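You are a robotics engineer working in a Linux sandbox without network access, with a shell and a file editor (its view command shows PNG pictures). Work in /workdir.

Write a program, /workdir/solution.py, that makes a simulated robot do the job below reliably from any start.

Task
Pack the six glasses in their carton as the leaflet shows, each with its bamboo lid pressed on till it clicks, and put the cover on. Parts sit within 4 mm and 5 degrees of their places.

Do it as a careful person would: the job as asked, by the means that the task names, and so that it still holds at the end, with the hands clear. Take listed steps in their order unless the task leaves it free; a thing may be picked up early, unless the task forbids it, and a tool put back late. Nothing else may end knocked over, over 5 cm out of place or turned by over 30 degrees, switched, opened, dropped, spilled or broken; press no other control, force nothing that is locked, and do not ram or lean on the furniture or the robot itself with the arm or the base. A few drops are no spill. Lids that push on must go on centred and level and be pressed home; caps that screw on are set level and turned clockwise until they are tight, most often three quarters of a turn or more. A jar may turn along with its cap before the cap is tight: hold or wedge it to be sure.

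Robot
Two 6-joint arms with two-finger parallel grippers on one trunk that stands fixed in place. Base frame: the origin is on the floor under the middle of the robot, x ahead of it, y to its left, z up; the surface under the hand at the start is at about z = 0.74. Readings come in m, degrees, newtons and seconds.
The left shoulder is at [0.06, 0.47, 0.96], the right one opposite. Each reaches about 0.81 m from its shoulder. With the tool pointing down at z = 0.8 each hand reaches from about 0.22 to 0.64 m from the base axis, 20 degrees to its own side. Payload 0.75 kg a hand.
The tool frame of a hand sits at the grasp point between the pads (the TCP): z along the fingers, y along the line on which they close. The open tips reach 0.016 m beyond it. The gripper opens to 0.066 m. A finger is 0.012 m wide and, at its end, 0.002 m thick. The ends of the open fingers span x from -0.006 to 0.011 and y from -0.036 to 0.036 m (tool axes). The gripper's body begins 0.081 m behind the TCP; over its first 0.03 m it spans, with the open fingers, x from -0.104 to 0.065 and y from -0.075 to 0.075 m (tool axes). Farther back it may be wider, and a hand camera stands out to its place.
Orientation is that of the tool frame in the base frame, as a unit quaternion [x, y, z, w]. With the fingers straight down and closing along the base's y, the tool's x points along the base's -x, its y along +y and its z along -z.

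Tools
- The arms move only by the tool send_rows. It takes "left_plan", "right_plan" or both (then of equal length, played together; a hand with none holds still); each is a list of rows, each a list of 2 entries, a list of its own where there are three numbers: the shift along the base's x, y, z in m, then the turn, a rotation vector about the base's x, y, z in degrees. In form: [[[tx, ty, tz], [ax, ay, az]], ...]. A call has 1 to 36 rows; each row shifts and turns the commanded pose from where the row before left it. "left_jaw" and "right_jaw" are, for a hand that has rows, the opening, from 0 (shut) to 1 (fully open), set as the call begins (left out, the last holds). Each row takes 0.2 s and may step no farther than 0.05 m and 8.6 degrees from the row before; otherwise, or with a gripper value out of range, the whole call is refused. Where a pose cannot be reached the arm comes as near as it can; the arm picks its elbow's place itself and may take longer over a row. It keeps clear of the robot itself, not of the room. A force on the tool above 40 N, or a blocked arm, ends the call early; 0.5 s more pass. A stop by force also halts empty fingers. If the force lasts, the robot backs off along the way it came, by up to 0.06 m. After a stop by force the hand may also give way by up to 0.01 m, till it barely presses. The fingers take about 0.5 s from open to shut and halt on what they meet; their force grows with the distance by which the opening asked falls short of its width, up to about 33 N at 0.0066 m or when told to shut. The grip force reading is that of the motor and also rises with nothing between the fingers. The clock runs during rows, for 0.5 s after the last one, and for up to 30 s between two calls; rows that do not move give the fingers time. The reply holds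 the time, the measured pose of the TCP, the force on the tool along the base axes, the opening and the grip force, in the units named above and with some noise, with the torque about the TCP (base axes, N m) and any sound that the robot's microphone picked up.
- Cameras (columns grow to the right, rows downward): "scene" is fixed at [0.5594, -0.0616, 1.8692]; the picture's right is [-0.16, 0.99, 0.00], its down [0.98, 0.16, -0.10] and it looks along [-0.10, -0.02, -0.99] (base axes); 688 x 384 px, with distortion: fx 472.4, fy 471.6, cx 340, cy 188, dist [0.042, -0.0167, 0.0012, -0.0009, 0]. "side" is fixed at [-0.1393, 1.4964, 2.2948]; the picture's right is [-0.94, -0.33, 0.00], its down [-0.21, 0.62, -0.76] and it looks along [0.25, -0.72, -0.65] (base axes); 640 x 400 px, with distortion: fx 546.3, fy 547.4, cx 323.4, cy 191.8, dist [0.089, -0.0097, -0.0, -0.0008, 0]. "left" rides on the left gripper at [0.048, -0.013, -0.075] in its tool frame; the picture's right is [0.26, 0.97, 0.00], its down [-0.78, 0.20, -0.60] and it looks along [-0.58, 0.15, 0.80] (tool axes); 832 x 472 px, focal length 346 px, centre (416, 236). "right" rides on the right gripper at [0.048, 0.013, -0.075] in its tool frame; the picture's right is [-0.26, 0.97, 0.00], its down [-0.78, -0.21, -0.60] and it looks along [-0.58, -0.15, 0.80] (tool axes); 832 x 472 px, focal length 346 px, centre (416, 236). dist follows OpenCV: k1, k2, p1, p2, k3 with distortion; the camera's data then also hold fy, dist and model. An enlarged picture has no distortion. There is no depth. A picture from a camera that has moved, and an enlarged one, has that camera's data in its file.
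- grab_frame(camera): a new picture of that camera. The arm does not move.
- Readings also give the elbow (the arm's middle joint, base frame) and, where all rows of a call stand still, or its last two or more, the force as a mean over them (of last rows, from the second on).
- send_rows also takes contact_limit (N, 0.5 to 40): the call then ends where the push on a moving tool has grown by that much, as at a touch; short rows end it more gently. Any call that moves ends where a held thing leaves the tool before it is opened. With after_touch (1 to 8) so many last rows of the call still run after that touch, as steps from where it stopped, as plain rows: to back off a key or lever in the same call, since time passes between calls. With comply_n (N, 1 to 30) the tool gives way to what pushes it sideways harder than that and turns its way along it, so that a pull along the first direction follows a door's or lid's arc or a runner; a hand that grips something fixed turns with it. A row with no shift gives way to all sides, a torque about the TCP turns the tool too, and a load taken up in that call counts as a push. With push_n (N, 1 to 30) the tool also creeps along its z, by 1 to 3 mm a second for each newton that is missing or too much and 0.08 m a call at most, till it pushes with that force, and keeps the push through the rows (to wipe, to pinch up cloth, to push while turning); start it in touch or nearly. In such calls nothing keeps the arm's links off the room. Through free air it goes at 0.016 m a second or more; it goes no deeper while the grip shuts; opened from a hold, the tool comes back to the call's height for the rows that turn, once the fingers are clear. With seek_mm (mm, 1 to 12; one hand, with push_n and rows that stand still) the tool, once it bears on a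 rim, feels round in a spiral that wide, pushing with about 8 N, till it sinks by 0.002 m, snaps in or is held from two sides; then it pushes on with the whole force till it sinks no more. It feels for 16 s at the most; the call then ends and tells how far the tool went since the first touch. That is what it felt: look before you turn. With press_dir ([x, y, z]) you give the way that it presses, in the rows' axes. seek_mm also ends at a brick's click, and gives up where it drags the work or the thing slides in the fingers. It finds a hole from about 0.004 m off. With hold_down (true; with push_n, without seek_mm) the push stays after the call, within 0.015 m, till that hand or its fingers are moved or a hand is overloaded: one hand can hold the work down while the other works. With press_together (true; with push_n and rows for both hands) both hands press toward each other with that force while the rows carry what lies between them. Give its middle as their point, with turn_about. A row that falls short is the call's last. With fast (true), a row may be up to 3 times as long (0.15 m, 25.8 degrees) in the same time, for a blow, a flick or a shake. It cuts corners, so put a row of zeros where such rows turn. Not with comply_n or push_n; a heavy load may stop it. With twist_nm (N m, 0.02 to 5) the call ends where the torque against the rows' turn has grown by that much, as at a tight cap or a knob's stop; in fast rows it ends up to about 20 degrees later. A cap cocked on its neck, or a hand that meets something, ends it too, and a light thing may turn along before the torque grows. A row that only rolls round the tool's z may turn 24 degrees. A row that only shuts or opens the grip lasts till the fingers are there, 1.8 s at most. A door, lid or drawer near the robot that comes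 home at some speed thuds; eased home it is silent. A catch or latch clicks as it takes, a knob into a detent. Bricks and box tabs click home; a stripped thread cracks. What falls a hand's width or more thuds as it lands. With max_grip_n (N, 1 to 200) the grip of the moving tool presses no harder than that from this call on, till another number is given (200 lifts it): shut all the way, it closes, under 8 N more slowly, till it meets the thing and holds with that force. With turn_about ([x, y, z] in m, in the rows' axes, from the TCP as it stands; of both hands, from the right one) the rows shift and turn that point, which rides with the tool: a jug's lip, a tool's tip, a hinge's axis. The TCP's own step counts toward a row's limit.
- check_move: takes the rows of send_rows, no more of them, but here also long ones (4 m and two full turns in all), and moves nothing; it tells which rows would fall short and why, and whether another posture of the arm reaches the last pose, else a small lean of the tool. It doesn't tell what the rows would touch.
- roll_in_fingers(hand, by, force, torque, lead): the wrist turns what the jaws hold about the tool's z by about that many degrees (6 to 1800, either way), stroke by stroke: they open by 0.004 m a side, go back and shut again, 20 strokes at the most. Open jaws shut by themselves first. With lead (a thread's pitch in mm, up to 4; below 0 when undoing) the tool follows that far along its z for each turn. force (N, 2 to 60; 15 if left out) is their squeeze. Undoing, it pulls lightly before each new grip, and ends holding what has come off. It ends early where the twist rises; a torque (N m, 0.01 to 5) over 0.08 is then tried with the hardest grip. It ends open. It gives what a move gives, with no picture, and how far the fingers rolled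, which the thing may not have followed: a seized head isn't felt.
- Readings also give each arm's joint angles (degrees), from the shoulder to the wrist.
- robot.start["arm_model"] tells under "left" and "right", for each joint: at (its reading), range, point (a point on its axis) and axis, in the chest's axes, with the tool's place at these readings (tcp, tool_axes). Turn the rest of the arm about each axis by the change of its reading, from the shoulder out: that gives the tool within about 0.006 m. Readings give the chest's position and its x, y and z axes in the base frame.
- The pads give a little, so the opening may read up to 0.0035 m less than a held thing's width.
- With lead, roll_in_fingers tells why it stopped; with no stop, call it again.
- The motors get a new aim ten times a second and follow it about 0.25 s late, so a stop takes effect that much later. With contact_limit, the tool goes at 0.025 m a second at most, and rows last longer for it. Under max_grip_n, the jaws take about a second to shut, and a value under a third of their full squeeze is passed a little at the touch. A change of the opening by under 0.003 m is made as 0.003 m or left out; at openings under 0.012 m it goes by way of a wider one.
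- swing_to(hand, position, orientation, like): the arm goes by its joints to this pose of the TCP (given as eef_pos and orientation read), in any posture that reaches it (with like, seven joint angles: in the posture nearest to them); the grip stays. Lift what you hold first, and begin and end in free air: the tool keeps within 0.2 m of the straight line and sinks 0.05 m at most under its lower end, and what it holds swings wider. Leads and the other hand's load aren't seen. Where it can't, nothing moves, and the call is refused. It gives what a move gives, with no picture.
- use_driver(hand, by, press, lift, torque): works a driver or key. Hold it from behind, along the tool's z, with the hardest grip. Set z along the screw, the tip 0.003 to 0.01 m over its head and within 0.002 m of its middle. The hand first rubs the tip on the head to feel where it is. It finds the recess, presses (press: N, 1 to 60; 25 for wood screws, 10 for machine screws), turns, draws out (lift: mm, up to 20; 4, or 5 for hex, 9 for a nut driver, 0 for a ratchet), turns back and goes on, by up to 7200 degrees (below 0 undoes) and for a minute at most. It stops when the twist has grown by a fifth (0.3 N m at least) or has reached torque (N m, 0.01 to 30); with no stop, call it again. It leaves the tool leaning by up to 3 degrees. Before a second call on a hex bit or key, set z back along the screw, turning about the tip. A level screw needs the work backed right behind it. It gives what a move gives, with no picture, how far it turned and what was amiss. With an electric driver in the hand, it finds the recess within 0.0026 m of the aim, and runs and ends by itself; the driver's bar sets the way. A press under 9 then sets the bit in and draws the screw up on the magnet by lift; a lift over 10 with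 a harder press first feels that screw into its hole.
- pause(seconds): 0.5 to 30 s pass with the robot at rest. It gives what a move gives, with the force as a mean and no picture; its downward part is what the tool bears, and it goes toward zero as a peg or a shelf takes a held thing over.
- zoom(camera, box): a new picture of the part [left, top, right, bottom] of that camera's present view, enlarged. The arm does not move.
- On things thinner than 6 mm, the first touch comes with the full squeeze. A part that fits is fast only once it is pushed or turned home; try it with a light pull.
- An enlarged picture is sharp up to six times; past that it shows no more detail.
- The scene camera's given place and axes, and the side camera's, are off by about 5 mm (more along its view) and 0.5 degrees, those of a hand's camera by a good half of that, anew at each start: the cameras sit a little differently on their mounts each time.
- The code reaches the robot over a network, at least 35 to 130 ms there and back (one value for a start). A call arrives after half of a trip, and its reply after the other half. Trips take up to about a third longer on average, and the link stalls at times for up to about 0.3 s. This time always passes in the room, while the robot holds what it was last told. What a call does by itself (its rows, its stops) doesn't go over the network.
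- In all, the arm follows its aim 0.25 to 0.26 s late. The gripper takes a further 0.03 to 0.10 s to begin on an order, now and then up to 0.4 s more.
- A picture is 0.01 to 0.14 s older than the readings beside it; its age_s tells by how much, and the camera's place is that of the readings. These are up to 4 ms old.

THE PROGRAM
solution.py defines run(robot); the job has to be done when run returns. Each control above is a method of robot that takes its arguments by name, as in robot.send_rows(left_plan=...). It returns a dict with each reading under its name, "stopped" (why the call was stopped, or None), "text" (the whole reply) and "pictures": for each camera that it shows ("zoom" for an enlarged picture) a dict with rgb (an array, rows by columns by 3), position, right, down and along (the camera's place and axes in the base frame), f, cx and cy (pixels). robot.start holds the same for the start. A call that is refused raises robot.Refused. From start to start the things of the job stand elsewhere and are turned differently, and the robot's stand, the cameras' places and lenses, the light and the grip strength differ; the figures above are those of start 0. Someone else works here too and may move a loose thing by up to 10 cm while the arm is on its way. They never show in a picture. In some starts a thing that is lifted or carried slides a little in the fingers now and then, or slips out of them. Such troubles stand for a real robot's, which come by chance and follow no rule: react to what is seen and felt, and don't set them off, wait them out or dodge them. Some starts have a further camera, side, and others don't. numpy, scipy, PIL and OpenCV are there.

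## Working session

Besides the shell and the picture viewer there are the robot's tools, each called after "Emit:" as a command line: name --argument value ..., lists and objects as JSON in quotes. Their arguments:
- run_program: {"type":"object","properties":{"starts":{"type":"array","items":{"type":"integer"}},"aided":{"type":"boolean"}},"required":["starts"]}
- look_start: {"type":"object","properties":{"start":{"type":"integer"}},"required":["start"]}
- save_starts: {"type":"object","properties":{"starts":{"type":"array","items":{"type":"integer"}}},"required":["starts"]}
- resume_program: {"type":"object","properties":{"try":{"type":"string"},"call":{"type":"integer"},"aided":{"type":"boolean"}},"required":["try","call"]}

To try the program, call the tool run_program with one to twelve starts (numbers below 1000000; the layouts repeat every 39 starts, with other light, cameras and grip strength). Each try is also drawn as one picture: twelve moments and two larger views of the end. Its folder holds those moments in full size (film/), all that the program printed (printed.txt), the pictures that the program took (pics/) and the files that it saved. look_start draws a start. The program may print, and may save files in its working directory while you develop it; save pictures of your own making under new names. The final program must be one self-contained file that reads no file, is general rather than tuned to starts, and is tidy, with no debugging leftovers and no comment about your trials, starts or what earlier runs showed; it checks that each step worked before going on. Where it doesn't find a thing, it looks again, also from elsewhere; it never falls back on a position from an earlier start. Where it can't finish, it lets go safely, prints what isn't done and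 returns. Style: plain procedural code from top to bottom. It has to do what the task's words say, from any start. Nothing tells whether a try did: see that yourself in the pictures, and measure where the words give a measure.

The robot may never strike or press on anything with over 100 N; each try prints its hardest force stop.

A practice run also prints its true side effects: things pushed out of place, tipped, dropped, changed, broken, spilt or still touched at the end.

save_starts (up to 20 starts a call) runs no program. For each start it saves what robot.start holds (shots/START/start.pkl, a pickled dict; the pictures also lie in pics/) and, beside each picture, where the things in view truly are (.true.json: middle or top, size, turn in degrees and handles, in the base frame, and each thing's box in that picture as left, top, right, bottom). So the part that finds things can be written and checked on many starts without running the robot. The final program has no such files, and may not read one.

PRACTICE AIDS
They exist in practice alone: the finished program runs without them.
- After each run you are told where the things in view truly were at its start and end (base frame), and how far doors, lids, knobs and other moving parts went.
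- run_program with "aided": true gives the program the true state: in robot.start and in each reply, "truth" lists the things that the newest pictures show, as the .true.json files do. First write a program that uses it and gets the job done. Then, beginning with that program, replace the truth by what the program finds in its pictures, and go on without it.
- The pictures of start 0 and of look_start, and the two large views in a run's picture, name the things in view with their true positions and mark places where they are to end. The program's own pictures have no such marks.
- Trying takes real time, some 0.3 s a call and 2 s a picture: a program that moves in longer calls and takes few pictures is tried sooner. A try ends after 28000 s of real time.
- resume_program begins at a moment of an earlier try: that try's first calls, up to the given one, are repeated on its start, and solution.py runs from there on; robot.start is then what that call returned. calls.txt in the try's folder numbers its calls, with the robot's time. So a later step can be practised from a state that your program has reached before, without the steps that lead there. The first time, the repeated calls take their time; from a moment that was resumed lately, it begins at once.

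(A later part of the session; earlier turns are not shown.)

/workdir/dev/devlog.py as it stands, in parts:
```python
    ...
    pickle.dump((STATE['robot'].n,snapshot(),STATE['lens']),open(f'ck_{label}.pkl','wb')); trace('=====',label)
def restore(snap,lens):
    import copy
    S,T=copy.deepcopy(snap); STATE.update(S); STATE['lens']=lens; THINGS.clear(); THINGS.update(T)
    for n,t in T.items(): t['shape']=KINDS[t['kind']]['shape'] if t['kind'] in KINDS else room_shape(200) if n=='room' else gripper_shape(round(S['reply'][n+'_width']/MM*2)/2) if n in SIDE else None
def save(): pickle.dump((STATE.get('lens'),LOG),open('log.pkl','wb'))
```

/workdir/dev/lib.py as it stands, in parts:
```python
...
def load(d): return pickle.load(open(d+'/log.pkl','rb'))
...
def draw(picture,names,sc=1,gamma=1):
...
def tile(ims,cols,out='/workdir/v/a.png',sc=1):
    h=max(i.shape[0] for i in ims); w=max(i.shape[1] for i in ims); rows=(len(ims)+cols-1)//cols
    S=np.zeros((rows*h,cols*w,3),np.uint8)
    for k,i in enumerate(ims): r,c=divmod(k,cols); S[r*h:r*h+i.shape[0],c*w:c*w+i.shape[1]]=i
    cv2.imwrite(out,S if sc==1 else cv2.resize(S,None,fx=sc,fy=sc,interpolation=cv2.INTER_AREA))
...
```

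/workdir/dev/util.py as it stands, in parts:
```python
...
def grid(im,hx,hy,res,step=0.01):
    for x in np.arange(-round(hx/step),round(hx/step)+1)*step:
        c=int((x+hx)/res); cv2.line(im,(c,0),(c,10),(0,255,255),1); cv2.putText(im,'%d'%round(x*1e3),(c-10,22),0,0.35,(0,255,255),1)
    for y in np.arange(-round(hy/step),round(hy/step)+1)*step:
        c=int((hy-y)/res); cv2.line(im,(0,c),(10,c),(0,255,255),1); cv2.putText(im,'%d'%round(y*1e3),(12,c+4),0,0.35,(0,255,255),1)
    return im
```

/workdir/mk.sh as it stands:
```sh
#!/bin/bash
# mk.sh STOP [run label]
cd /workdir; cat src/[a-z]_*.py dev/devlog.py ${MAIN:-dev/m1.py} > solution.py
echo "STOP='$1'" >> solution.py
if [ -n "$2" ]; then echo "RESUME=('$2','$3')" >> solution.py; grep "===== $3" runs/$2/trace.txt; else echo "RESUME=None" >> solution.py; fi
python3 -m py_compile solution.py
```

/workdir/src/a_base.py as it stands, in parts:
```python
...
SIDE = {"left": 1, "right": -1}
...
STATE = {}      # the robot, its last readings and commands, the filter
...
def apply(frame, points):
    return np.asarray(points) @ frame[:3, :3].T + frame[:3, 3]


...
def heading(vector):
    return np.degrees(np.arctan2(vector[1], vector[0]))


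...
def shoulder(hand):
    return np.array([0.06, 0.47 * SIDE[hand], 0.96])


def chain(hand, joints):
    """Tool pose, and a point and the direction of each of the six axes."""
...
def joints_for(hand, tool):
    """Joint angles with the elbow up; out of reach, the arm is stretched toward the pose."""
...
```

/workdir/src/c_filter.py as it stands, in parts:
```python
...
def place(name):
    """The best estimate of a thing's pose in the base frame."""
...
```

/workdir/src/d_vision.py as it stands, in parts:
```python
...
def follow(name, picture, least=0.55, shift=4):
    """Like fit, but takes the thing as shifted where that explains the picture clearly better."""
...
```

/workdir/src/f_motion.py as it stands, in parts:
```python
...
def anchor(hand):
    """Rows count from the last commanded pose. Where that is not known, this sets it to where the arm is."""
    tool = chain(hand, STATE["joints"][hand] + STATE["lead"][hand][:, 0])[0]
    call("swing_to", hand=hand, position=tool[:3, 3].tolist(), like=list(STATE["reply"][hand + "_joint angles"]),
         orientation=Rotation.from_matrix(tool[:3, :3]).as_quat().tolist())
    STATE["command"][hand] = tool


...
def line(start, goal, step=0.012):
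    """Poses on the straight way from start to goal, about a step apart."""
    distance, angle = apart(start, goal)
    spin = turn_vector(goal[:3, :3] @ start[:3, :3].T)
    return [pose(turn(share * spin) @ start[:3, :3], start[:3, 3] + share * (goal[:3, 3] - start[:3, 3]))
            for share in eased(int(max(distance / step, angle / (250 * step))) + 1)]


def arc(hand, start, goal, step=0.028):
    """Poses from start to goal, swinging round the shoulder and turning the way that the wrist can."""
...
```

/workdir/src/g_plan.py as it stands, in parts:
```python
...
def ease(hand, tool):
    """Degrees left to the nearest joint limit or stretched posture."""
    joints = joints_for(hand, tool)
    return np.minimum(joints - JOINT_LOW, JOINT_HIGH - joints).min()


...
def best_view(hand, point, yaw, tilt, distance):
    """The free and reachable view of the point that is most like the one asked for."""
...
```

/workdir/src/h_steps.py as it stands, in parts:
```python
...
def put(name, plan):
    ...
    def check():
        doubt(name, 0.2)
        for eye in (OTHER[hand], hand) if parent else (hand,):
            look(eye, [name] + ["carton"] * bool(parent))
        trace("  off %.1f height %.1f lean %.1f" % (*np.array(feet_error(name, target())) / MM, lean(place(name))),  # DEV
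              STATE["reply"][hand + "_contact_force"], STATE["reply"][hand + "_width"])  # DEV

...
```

Emit:
run_program --starts '[7]'

```text
start 7: the program ran to its end; ended at 48 s after 22 calls; force stops 0; side effects: none; picture: runs/014_start7/film.png
truly, at the start (base frame, m): six-cell carton middle [0.411, -0.017, 0.779], turned -103.0 degrees; small can glass middle [0.463, 0.389, 0.801], turned 91.0 degrees; small can glass middle [0.464, 0.294, 0.801], turned 131.0 degrees; small can glass middle [0.466, 0.199, 0.801], turned 171.0 degrees; small can glass middle [0.549, 0.39, 0.801], turned -149.0 degrees; small can glass middle [0.671, 0.327, 0.796], turned -150.0 degrees; small can glass middle [0.552, 0.201, 0.801], turned -69.0 degrees; long divider middle [0.387, -0.287, 0.785], turned -90.0 degrees; short divider middle [0.349, -0.287, 0.785], turned -90.0 degrees; short divider middle [0.311, -0.287, 0.785], turned -90.0 degrees; straw box middle [0.512, -0.434, 0.795], turned 0.0 degrees; brush tube middle [0.352, -0.427, 0.801], turned 90.0 degrees; carton cover middle [0.512, -0.283, 0.796], turned -90.0 degrees; small bamboo lid middle [0.377, 0.388, 0.753], turned 91.0 degrees; small bamboo lid middle [0.378, 0.293, 0.753], turned 146.0 degrees; small bamboo lid middle [0.38, 0.198, 0.753], turned -159.0 degrees
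truly, at the end (base frame, m): six-cell carton middle [0.411, -0.017, 0.779], turned -103.0 degrees; small can glass middle [0.463, 0.389, 0.801], turned 91.0 degrees; small can glass middle [0.464, 0.294, 0.801], turned 131.0 degrees; small can glass middle [0.466, 0.199, 0.801], turned 171.0 degrees; small can glass middle [0.549, 0.39, 0.801], turned -149.0 degrees; small can glass middle [0.671, 0.327, 0.796], turned -150.0 degrees; small can glass middle [0.552, 0.201, 0.801], turned -69.0 degrees; long divider middle [0.387, -0.287, 0.785], turned -90.0 degrees; short divider middle [0.349, -0.287, 0.785], turned -90.0 degrees; short divider middle [0.311, -0.287, 0.785], turned -90.0 degrees; straw box middle [0.512, -0.434, 0.795], turned 0.0 degrees; brush tube middle [0.352, -0.427, 0.801], turned 90.0 degrees; carton cover middle [0.512, -0.283, 0.796], turned -90.0 degrees; small bamboo lid middle [0.377, 0.388, 0.753], turned 91.0 degrees; small bamboo lid middle [0.378, 0.293, 0.753], turned 146.0 degrees; small bamboo lid middle [0.38, 0.198, 0.753], turned -159.0 degrees
UNFINISHED calibrate the left hand has no free way
cpu 17 calls 22
```

```bash
cd /workdir; cat runs/014_start7/trace.txt; tail -12 runs/014_start7/calls.txt | cut -c1-200
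cat >> dev/lib.py <<'E'
_dl=open('/workdir/dev/devlog.py').read(); exec(_dl[_dl.index('def restore'):_dl.index('def save')])
def run_dir(d):
    g=glob.glob(f'/workdir/runs/{d}'); return g[0]
def get_pic(d,n,_c={}):
    if d not in _c: _c.clear(); _c[d]=load(run_dir(d))
    lens,L=_c[d]; e=[e for e in L if e[0]=='pic' and e[1]==n][0]; restore(e[3],lens); p=dict(e[2])
    p['rgb']=cv2.imdecode(p['png'],1) if p['png'] is not None else cv2.imread(glob.glob(f'{run_dir(d)}/pics/{n:03d}_*.png')[0])[:,:,::-1].copy()
    return p
def get_ck(d,label):
    n,snap_,lens=pickle.load(open(f'{run_dir(d)}/ck_{label}.pkl','rb')); restore(snap_,lens)
E
cd dev; python3 - <<'E'
from lib import *
get_ck('014_start7','calibrate')
lens,L=load('../runs/014_start7')
pics=[e for e in L if e[0]=='pic']; print([e[1] for e in pics]); restore(pics[-1][3],lens)
point = apply(place("carton"), (0, 0, 0.06)); h='left'
print(STATE['joints'],ease(h,place(h)))
for sw,t,d in ((0, 10, 0.33), (40, 30, 0.27), (-40, 30, 0.27), (0, 0, 0.22)):
    v=best_view(h,point,heading(point-shoulder(h))+sw,t,d); print(v[:3,3],joints_for(h,v),[round(ease(h,x)) for x in arc(h,place(h),v)])
E
```

```text
   0     0 ===== survey
  14    13 tray 0.55+0.83 0.58+0.80
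  14    13 leaflet 0.80+0.64 0.80+0.64 0.80+0.40
  14    13 carton 0.66+0.98 0.51+0.56 0.43+0.60
  14    13 cover 0.86+1.00 0.63+0.75 0.54+0.60
  14    13 long divider 0.88+0.88 0.76+0.26 0.75+0.00
  14    13 short divider 0.88+0.94 0.90+0.92 0.88+0.00 0.88+0.00
  14    13 straw box 0.77+0.91 0.64+0.45 0.69+0.32
  14    13 brush tube 0.90+0.82 0.56+0.33 0.61+0.25
  14    13 glass 0.90+1.00 0.89+0.99 0.88+0.95 0.86+0.95 0.84+0.93 0.80+0.92 0.40+0.38 0.35+0.12
  14    13 lid 0.85+0.95 0.84+0.91 0.83+0.93 0.81+0.93 0.83+0.91 0.81+0.92 0.47+0.00 0.43+0.00
  14    13 ===== calibrate
  16    36 calibrate left 0.87 0.79 0.97 0.99 1.00 - - - - -
  18    39 calibrate left 0.96 0.82 0.90 0.78 0.80 0.90 - - 0.77 -
  20    44 calibrate left 0.88 0.91 0.82 0.67 - - - - - -
  22    48 calibrate left 0.85 0.93 0.98 - - - - - - -
  22    48 UNFINISHED the left hand has no free way
11 13.4 s zoom
12 13.4 s zoom
13 13.5 s zoom
14 13.6 s zoom
15 35.5 s send_rows
16 35.5 s grab_frame
17 39.3 s send_rows
18 39.3 s grab_frame
19 44.1 s send_rows
20 44.1 s grab_frame
21 47.9 s send_rows
22 47.9 s grab_frame
[14, 16, 18, 20, 22]
{'left': array([54.843, 45.758, 45.199, -3.025, 90.938, -1.773]), 'right': array([-57.414, -12.626,  99.2  ,  -0.114,  92.82 , -57.649])} 22.589332404700684
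[0.333 0.089 1.004] [54.313 15.038 81.403  0.    73.559 -0.   ] [28, 36, 43, 47, 48]
[0.269 0.015 0.911] [ 75.372  23.231  92.021 -32.758  53.965  78.175] [25, 28, 30, 33, 36, 39, 41, 43, 42, 41, 41, 41, 42]
[0.423 0.105 0.935] [ 38.904  25.689  80.066  18.294  63.767 -62.039] [25, 27, 30, 32, 35, 37, 39, 40, 41, 42, 42]
[0.384 0.02  0.925] [54.313 45.009 45.839 -0.    89.152 -0.   ] [23]
```

```bash
cd /workdir; sed -i 's/    go(hand, tool_pose(\[0.22, 0.72 \* SIDE\[hand\], 1.08\]), rise=.*/    rest = tool_pose([0.22, 0.72 * SIDE[hand], 1.08])\n    if apart(place(hand), rest)[0] > 0.05:\n        go(hand, rest)/' src/h_steps.py; ./mk.sh glass1
```

```text
(no output)
```

Emit:
run_program --starts '[7]'

```text
start 7: the program ran to its end; ended at 604 s after 464 calls; force stops 53, the hardest at 63 N; side effects: six short is still touched; picture: runs/015_start7/film.png
truly, at the start (base frame, m): six-cell carton middle [0.411, -0.017, 0.779], turned -103.0 degrees; small can glass middle [0.463, 0.389, 0.801], turned 91.0 degrees; small can glass middle [0.464, 0.294, 0.801], turned 131.0 degrees; small can glass middle [0.466, 0.199, 0.801], turned 171.0 degrees; small can glass middle [0.549, 0.39, 0.801], turned -149.0 degrees; small can glass middle [0.671, 0.327, 0.796], turned -150.0 degrees; small can glass middle [0.552, 0.201, 0.801], turned -69.0 degrees; long divider middle [0.387, -0.287, 0.785], turned -90.0 degrees; short divider middle [0.349, -0.287, 0.785], turned -90.0 degrees; short divider middle [0.311, -0.287, 0.785], turned -90.0 degrees; straw box middle [0.512, -0.434, 0.795], turned 0.0 degrees; brush tube middle [0.352, -0.427, 0.801], turned 90.0 degrees; carton cover middle [0.512, -0.283, 0.796], turned -90.0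 degrees; small bamboo lid middle [0.377, 0.388, 0.753], turned 91.0 degrees; small bamboo lid middle [0.378, 0.293, 0.753], turned 146.0 degrees; small bamboo lid middle [0.38, 0.198, 0.753], turned -159.0 degrees
truly, at the end (base frame, m): six-cell carton middle [0.403, -0.01, 0.779], turned 162.0 degrees; small can glass middle [0.463, 0.389, 0.801], turned 91.0 degrees; small can glass middle [0.464, 0.294, 0.801], turned 131.0 degrees; small can glass middle [0.466, 0.199, 0.801], turned 171.0 degrees; small can glass middle [0.549, 0.39, 0.801], turned -149.0 degrees; small can glass middle [0.671, 0.327, 0.796], turned -150.0 degrees; small can glass middle [0.552, 0.201, 0.801], turned -69.0 degrees; long divider middle [0.407, 0.002, 0.784], turned -18.0 degrees; short divider middle [0.437, -0.071, 0.855], turned 66.0 degrees; short divider middle [0.438, -0.007, 0.83], turned 73.0 degrees; straw box middle [0.458, -0.557, 0.795], turned -9.0 degrees; brush tube middle [0.301, -0.525, 0.801], turned 81.0 degrees; carton cover middle [0.46, -0.429, 0.796], turned -86.0 degrees; small bamboo lid middle [0.377, 0.388, 0.753], turned 91.0 degrees; small bamboo lid middle [0.378, 0.293, 0.753], turned 146.0 degrees; small bamboo lid middle [0.38, 0.198, 0.753], turned -159.0 degrees
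UNFINISHED short1 the short divider 2 does not go in
cpu 44 calls 464
```

```bash
cd /workdir; grep -v -e '^[a-z]' runs/015_start7/trace.txt | sed -n '12,90p' | cut -c1-260
```

```text
  14    13 ===== calibrate
  16    35 calibrate left 0.91 0.79 0.97 - 1.00 - - - - -
  18    39 calibrate left 0.97 0.77 0.95 0.79 0.79 0.95 - - 0.75 -
  20    44 calibrate left 0.87 0.91 0.79 0.67 - - - - - -
  22    48 calibrate left 0.85 0.96 0.96 - - - - - - -
  25    61 calibrate right 0.98 0.90 0.86 1.00 - - - - - -
  27    64 calibrate right 0.95 0.92 0.97 - - 0.93 0.85 0.85 0.85 0.86
  29    69 calibrate right 0.98 0.83 0.84 0.91 0.78 - - - 0.78 -
  31    73 calibrate right 0.98 0.95 0.85 - - - - - - -
  32    80 ===== carton
  32    80 plan carton right tilt 0 score 6.80 yaw -193 to -270
  35    88  look right carton:0.78
  40    97  at grip [-0.7  0.4 -0.6]
  41    97  look right carton:0.62
  42    99  width 6.9 22.6
  44   102  look right carton:0.61
  46   107  look right carton:0.58
  46   107   off 2.2 height 20.8 lean 0.1 [-0.9, -0.4, -2.1] 0.0069
  55   123  look right carton:0.79
  55   123   off 9.0 height 4.5 lean 1.5 [-2.9, -6.9, 16.6] 0.0069
  60   128  look right carton:0.84
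  60   128 placed carton off 7.6 height 0.0 lean 0.0
  60   128 ===== long
  60   128 plan long divider right tilt 20 score 1.47 yaw -90 to 0
  66   144  look right long divider:0.93
  70   152  at grip [ 1.3  0.2 -1.5]
  71   152  look right long divider:0.75
  72   154  width 1.7 33.4
  74   156  look right long divider:0.82
  76   162  look left long divider:0.79 carton:0.82
  77   162  look right long divider:0.72 carton:0.99
  77   162   off 1.7 height 93.7 lean 0.5 [0.6, 0.1, 0.9] 0.0017
  80   166  look left long divider:0.79 carton:0.83
  81   166  look right long divider:0.79 carton:0.99
  81   166   off 0.3 height 77.3 lean 0.1 [0.6, 0.5, -0.1] 0.0017
  83   168  look left long divider:0.83 carton:0.83
  84   168  look right long divider:0.71 carton:1.00
  84   168   off 1.1 height 63.2 lean 0.2 [1.2, 3.9, -0.5] 0.0017
  87   172  look left long divider:0.84 carton:0.85
  88   172  look right long divider:0.74 carton:1.00
  88   172   off 0.5 height 56.5 lean 0.1 [0.8, 1.5, -0.8] 0.0017
  90   174  look left long divider:0.84 carton:0.80
  91   174    shifted long divider 0.72
  91   174  look right long divider:0.81 carton:1.00
  91   174   off 0.9 height 44.2 lean 0.1 [1.7, 3.8, -0.3] 0.0017
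 100   192    shifted carton 0.06
 100   192  look left long divider:0.85 carton:0.89
 101   192    shifted long divider 0.33
 101   192  look right long divider:0.84 carton:1.00
 101   192   off 1.4 height 3.3 lean 0.3 [-2.3, -3.9, 14.6] 0.002
 106   198  look right carton:0.94 long divider:0.97
 107   198    shifted carton 0.78
 107   198  look left carton:0.89 long divider:0.94
 107   198 placed long divider off 1.4 height 2.2 lean 0.0
 107   198 ===== short0
 107   198 plan short divider 1 right tilt 20 score 1.59 yaw -90 to -269
 112   206  look right short divider 1:0.87
 115   212  at grip [0.4 1.2 0.7]
 116   212  look right short divider 1:0.81
 117   214  width 2.0 31.3
 119   216  look right short divider 1:0.96
 122   226    shifted short divider 1 0.56
 122   226  look left short divider 1:0.83 carton:0.88
 123   226    shifted short divider 1 0.65
 123   226  look right short divider 1:0.80 carton:0.99
 123   226   off 3.3 height 102.8 lean 2.4 [1.4, 1.8, 0.3] 0.0017
 125   228    shifted short divider 1 0.61
 125   228  look left short divider 1:0.85 carton:0.89
 126   228  look right short divider 1:0.90 carton:0.96
 126   228   off 6.1 height 82.4 lean 1.2 [-0.2, 1.0, -0.7] 0.0017
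 128   231    shifted short divider 1 0.71
 128   231  look left short divider 1:0.80 carton:0.92
 129   231  look right short divider 1:- carton:0.98
 129   231   off 8.3 height 83.3 lean 2.8 [1.7, 2.8, 5.6] 0.002
 129   231   blocked at 0.08
 133   236    shifted carton 0.56
 133   236  look left short divider 1:0.77 carton:0.87
 134   236    shifted short divider 1 0.19
 134   236  look right short divider 1:0.64 carton:0.99
```

View /workdir/runs/015_start7/film.png

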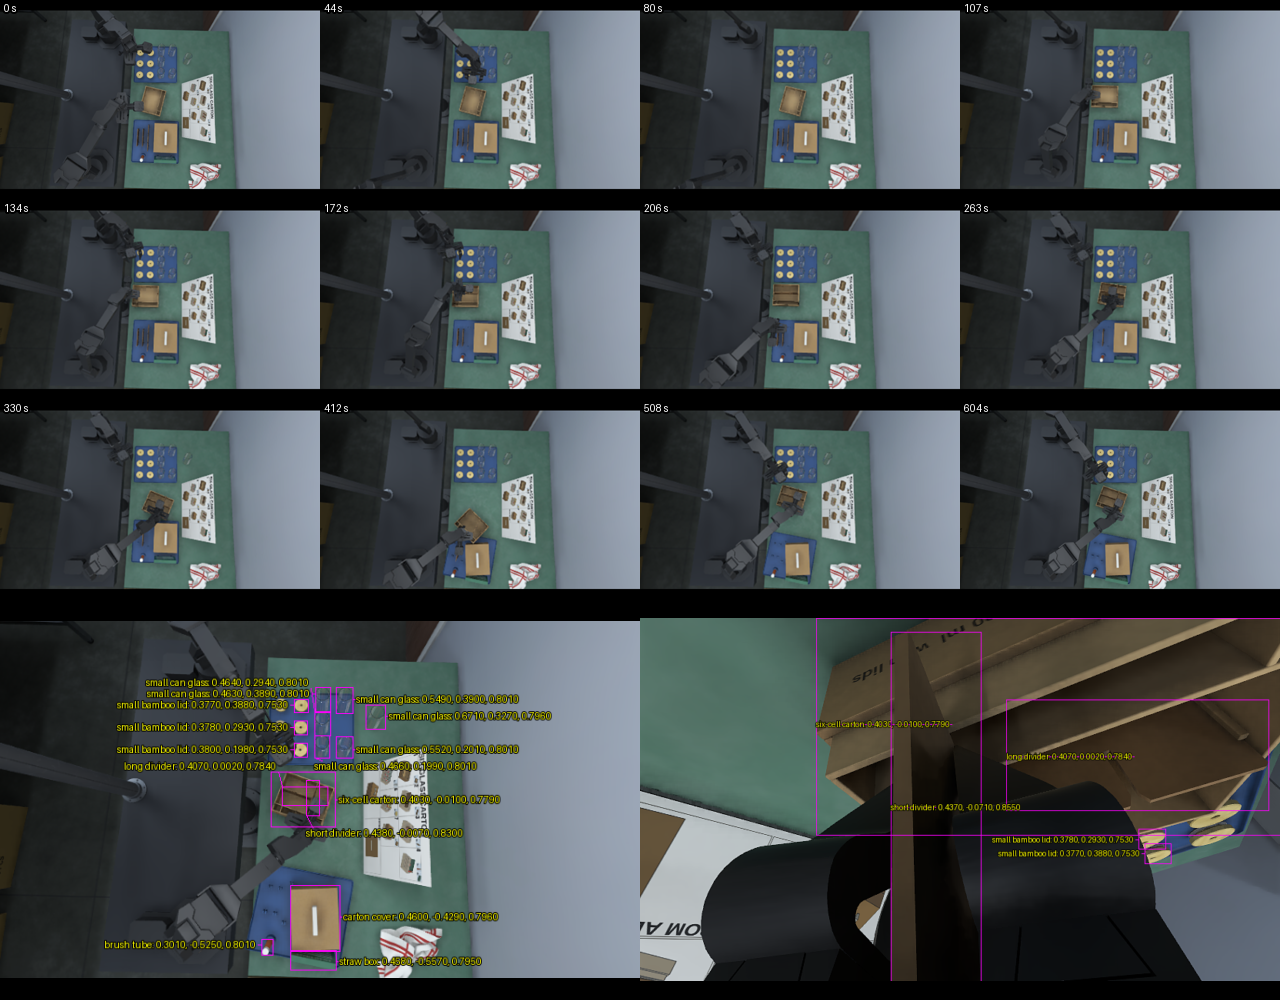

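```bash
cd /workdir/dev; cat > ov.py <<'E'
from lib import *
# ov.py run names n1 n2 ... : overlay after refit ; env RAW=1 no overlay, SC scale, COLS
d=sys.argv[1]; names=sys.argv[2].split(','); ims=[]
for n in sys.argv[3:]:
    p=get_pic(d,int(n)); r=[]
    if not os.environ.get('PRE'):
        for k in names: r.append(follow(k,p))
    im=draw(p,[] if os.environ.get('RAW') else names,gamma=float(os.environ.get('G',0.8)))
    cv2.putText(im,n+' '+' '.join('%.2f'%(x or 0) for x in r),(5,22),0,0.7,(0,255,255),2); ims.append(im)
tile(ims,int(os.environ.get('COLS',2)),sc=float(os.environ.get('SC',0.8)))
E
python3 ov.py 015_start7 "short divider 1,carton" 116 119 122 123 125 126
```

```text
Traceback (most recent call last):
  File "/workdir/dev/ov.py", line 5, in <module>
    p=get_pic(d,int(n)); r=[]
  File "/workdir/dev/lib.py", line 34, in get_pic
    p['rgb']=cv2.imdecode(p['png'],1) if p['png'] is not None else cv2.imread(glob.glob(f'{run_dir(d)}/pics/{n:03d}_*.png')[0])[:,:,::-1].copy()
                                                                              ~~~~~~~~~~~~~~~~~~~~~~~~~~~~~~~~~~~~~~~~~~~~~^^^
IndexError: list index out of range
```

View /workdir/v/a.png

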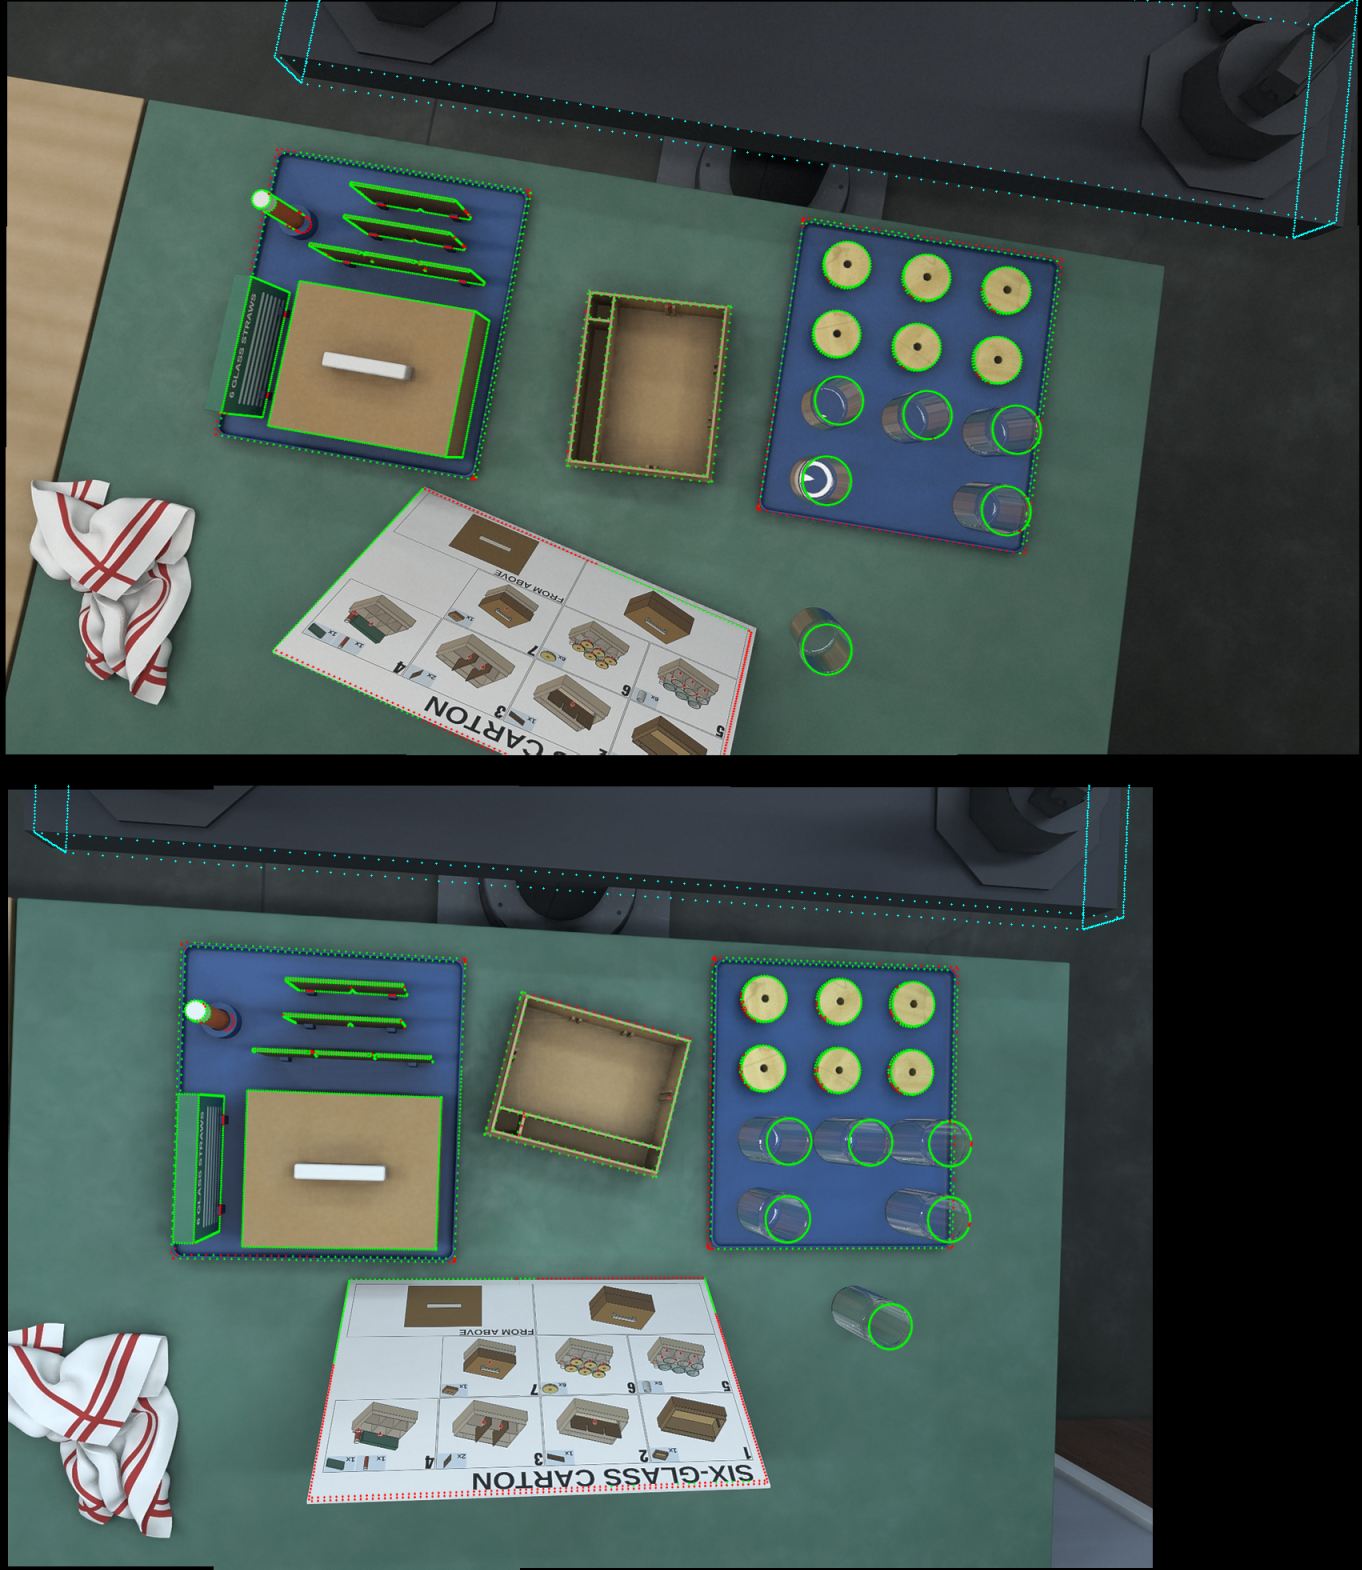

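```bash
cd /workdir; ls runs/015_start7/pics | grep png | tr '\n' ' ' | cut -c1-900; ls runs/015_start7/pics | wc -l; du -sh runs/015_start7; ls -la runs/015_start7/log.pkl
```

```text
000_left.png 000_right.png 000_scene.png 000_side.png 007_zoom.png 008_zoom.png 009_zoom.png 010_zoom.png 011_zoom.png 012_zoom.png 013_zoom.png 014_zoom.png 015_zoom.png 016_zoom.png 019_left.png 021_left.png 024_left.png 026_left.png 031_right.png 033_right.png 036_right.png 038_right.png 044_right.png 051_right.png 055_right.png 058_right.png 069_right.png 075_right.png 083_zoom.png 089_right.png 092_right.png 095_zoom.png 096_right.png 099_zoom.png 100_right.png 102_zoom.png 103_right.png 107_zoom.png 108_right.png 110_zoom.png 111_right.png 121_zoom.png 122_right.png 128_right.png 129_zoom.png 135_zoom.png 139_right.png 142_right.png 146_zoom.png 147_right.png 149_zoom.png 150_right.png 152_zoom.png 153_right.png 157_zoom.png 158_right.png 161_zoom.png 162_right.png 165_zoom.png 166_right.png 168_zoom.png 169_right.png 175_zoom.png 176_right.png 178_zoom.png 179_right.png 185_zoom.p
356
171M	runs/015_start7
-rw-r--r-- 1 agent agent 55254930 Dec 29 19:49 runs/015_start7/log.pkl
```

```bash
cd /workdir/dev; python3 - <<'E'
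s=open('lib.py').read()
s=s.replace("cv2.imread(glob.glob(f'{run_dir(d)}/pics/{n:03d}_*.png')[0])","cv2.imread(pic_file(d,n))")
s+='''def pic_file(d,n):
    C=[int(l.split()[0]) for l in open(run_dir(d)+'/calls.txt') if l.split()[-1] in('zoom','grab_frame')]
    F=sorted([f for f in glob.glob(run_dir(d)+'/pics/*.png') if not os.path.basename(f).startswith('000')],key=lambda f:int(os.path.basename(f).split('_')[0]))
    return F[C.index(n)-len(C)]
'''
open('lib.py','w').write(s)
E
python3 ov.py 015_start7 "short divider 1,carton" 116 119 122 123 125 126
```

```text
   shifted short divider 1 0.56
   shifted short divider 1 0.65
   shifted short divider 1 0.61
```

View /workdir/v/a.png

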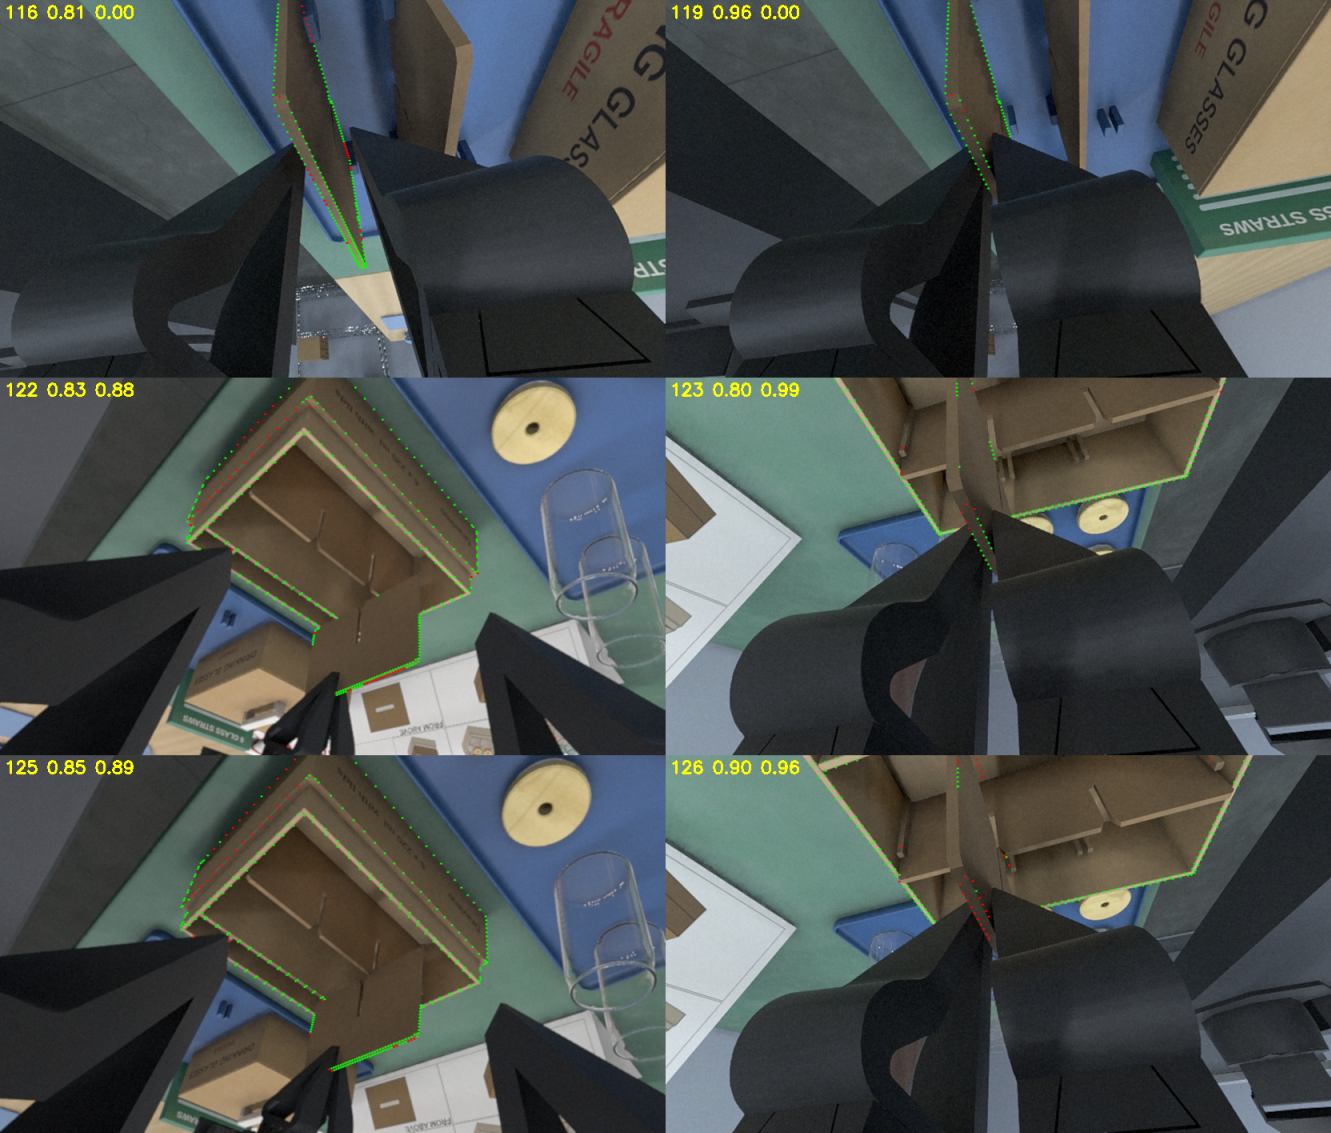

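```bash
cd /workdir/dev; grep STOPPED ../runs/015_start7/trace.txt | head -2; grep -A14 -m1 STOPPED ../runs/015_start7/trace.txt | cut -c1-200 | grep -v -e left_; python3 - <<'E'
from lib import *
lens,L=load('../runs/015_start7'); h='right'; D=[]; sync=True
for e in L:
    if e[0]!='call': continue
    r=e[4]
    if e[2]!='send_rows' or r['stopped'] or e[6].get(h) is None: continue
    q=np.delete(r[h+'_joint angles'],2); c=joints_for(h,e[6][h]); T,piv,ax=chain(h,q)
    tau=np.cross(ax,T[:3,3]-piv)@r[h+'_contact_force']+ax@r[h+'_moment']
    D.append(np.r_[c-q,tau,r[h+'_contact_force']])
D=np.array(D); print(len(D), r.keys())
import matplotlib; matplotlib.use('Agg'); import matplotlib.pyplot as plt
f,A=plt.subplots(2,3,figsize=(13,7))
for j in range(6): A.flat[j].plot(D[:,j],-D[:,6+j],'.'); A.flat[j].grid(); A.flat[j].set_title(f'j{j+1}')
plt.tight_layout(); plt.savefig('../v/a.png',dpi=80)
E
```

```text
 169   279 STOPPED right time: 279.4
 179   292 STOPPED right time: 292.0
 169   279 STOPPED right time: 279.4
right_eef_pos: [0.4402, 0.0221, 0.8687]
right_orientation: [-0.563, 0.738, 0.205, 0.312]
right_contact_force: [-1.1, -1.2, 2.2]
right_moment: [0.12, 0.24, -0.03]
right_width: 0.0023
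right_grip_force: 32.9
182 dict_keys(['stopped', 'text', 'time', 'left_eef_pos', 'left_orientation', 'left_contact_force', 'left_moment', 'left_width', 'left_grip_force', 'left_joint angles', 'left_elbow', 'right_eef_pos', 'right_orientation', 'right_contact_force', 'right_moment', 'right_width', 'right_grip_force', 'right_joint angles', 'right_elbow', "right joints allow a turn about the tool's z of", 'chest position', 'chest axes', 'stops so far', 'stopped in row 3 (right hand)'])Traceback (most recent call last):
  File "<stdin>", line 11, in <module>
ModuleNotFoundError: No module named 'matplotlib'
```

View /workdir/v/a.png

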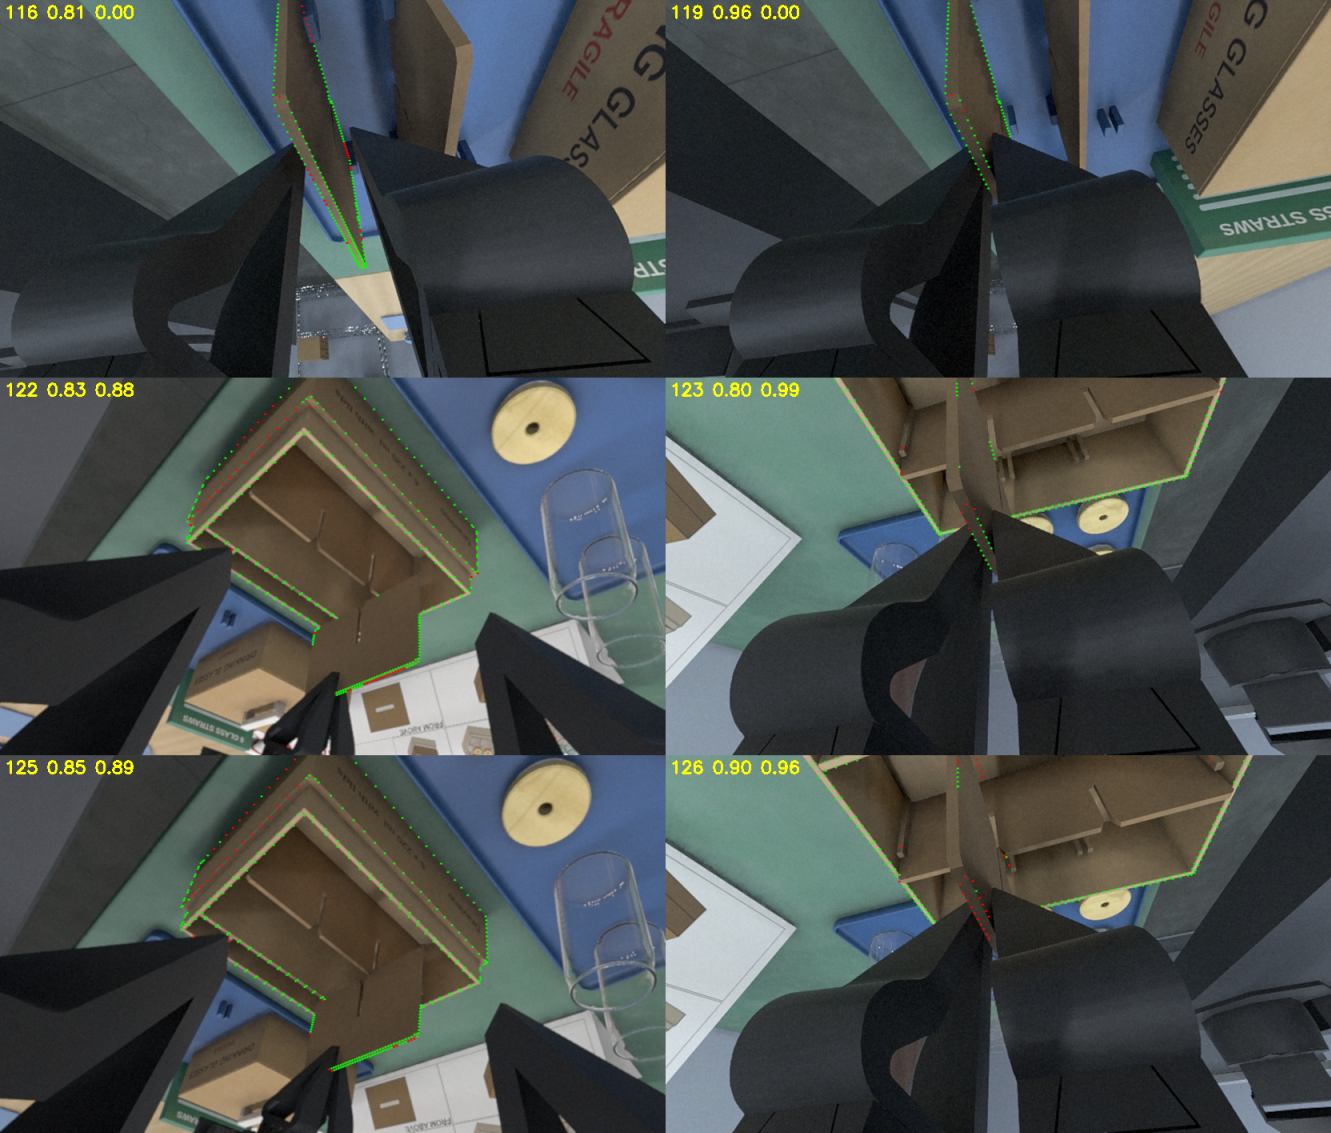

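```bash
cd /workdir/dev; cat >> lib.py <<'E'
def scatter(x,y,title='',w=400,h=300,c=None):
    im=np.full((h,w,3),255,np.uint8); x=np.array(x,float); y=np.array(y,float)
    lo=np.array([x.min(),y.min()]); sp=np.array([np.ptp(x),np.ptp(y)])+1e-9
    f=lambda a,b:(int(10+(a-lo[0])/sp[0]*(w-20)),int(h-20-(b-lo[1])/sp[1]*(h-40)))
    cv2.line(im,f(0,lo[1]),f(0,lo[1]+sp[1]),(200,200,200)); cv2.line(im,f(lo[0],0),f(lo[0]+sp[0],0),(200,200,200))
    for i,(a,b) in enumerate(zip(x,y)): cv2.circle(im,f(a,b),2,(200,0,0) if c is None or not c[i] else (0,0,220),-1)
    cv2.putText(im,f'{title} x {lo[0]:.2f}..{lo[0]+sp[0]:.2f} y {lo[1]:.2f}..{lo[1]+sp[1]:.2f}',(3,13),0,0.45,(0,0,0)); return im
E
cat > c6.py <<'E'
from lib import *
D=[]
for d in sys.argv[1:]:
  lens,L=load('../runs/'+d)
  for h in SIDE:
    for e in L:
        if e[0]!='call': continue
        r=e[4]
        if e[2]!='send_rows' or r['stopped'] or e[6].get(h) is None or (h=='left' and e[1]<30): continue
        q=np.delete(r[h+'_joint angles'],2); c=joints_for(h,e[6][h]); T,piv,ax=chain(h,q)
        tau=np.cross(ax,T[:3,3]-piv)@r[h+'_contact_force']+ax@r[h+'_moment']
        D.append(np.r_[c-q,tau,r[h+'_contact_force'],h=='left'])
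D=np.array(D); print(len(D))
tile([scatter(D[:,j],-D[:,6+j],f'j{j+1}',c=D[:,-1]) for j in range(6)],3)
E
python3 c6.py 015_start7; grep -h -i "stopped in" ../runs/015_start7/trace.txt | cut -c1-170| sed 's/[0-9.]\+/N/g' | sort | uniq -c | sort -rn | head -5
```

```text
355
     53 stopped in row N (right hand): the force on the tool passed its limit at N N (the readings are from after the stop); the commanded pose is now the measured one
```

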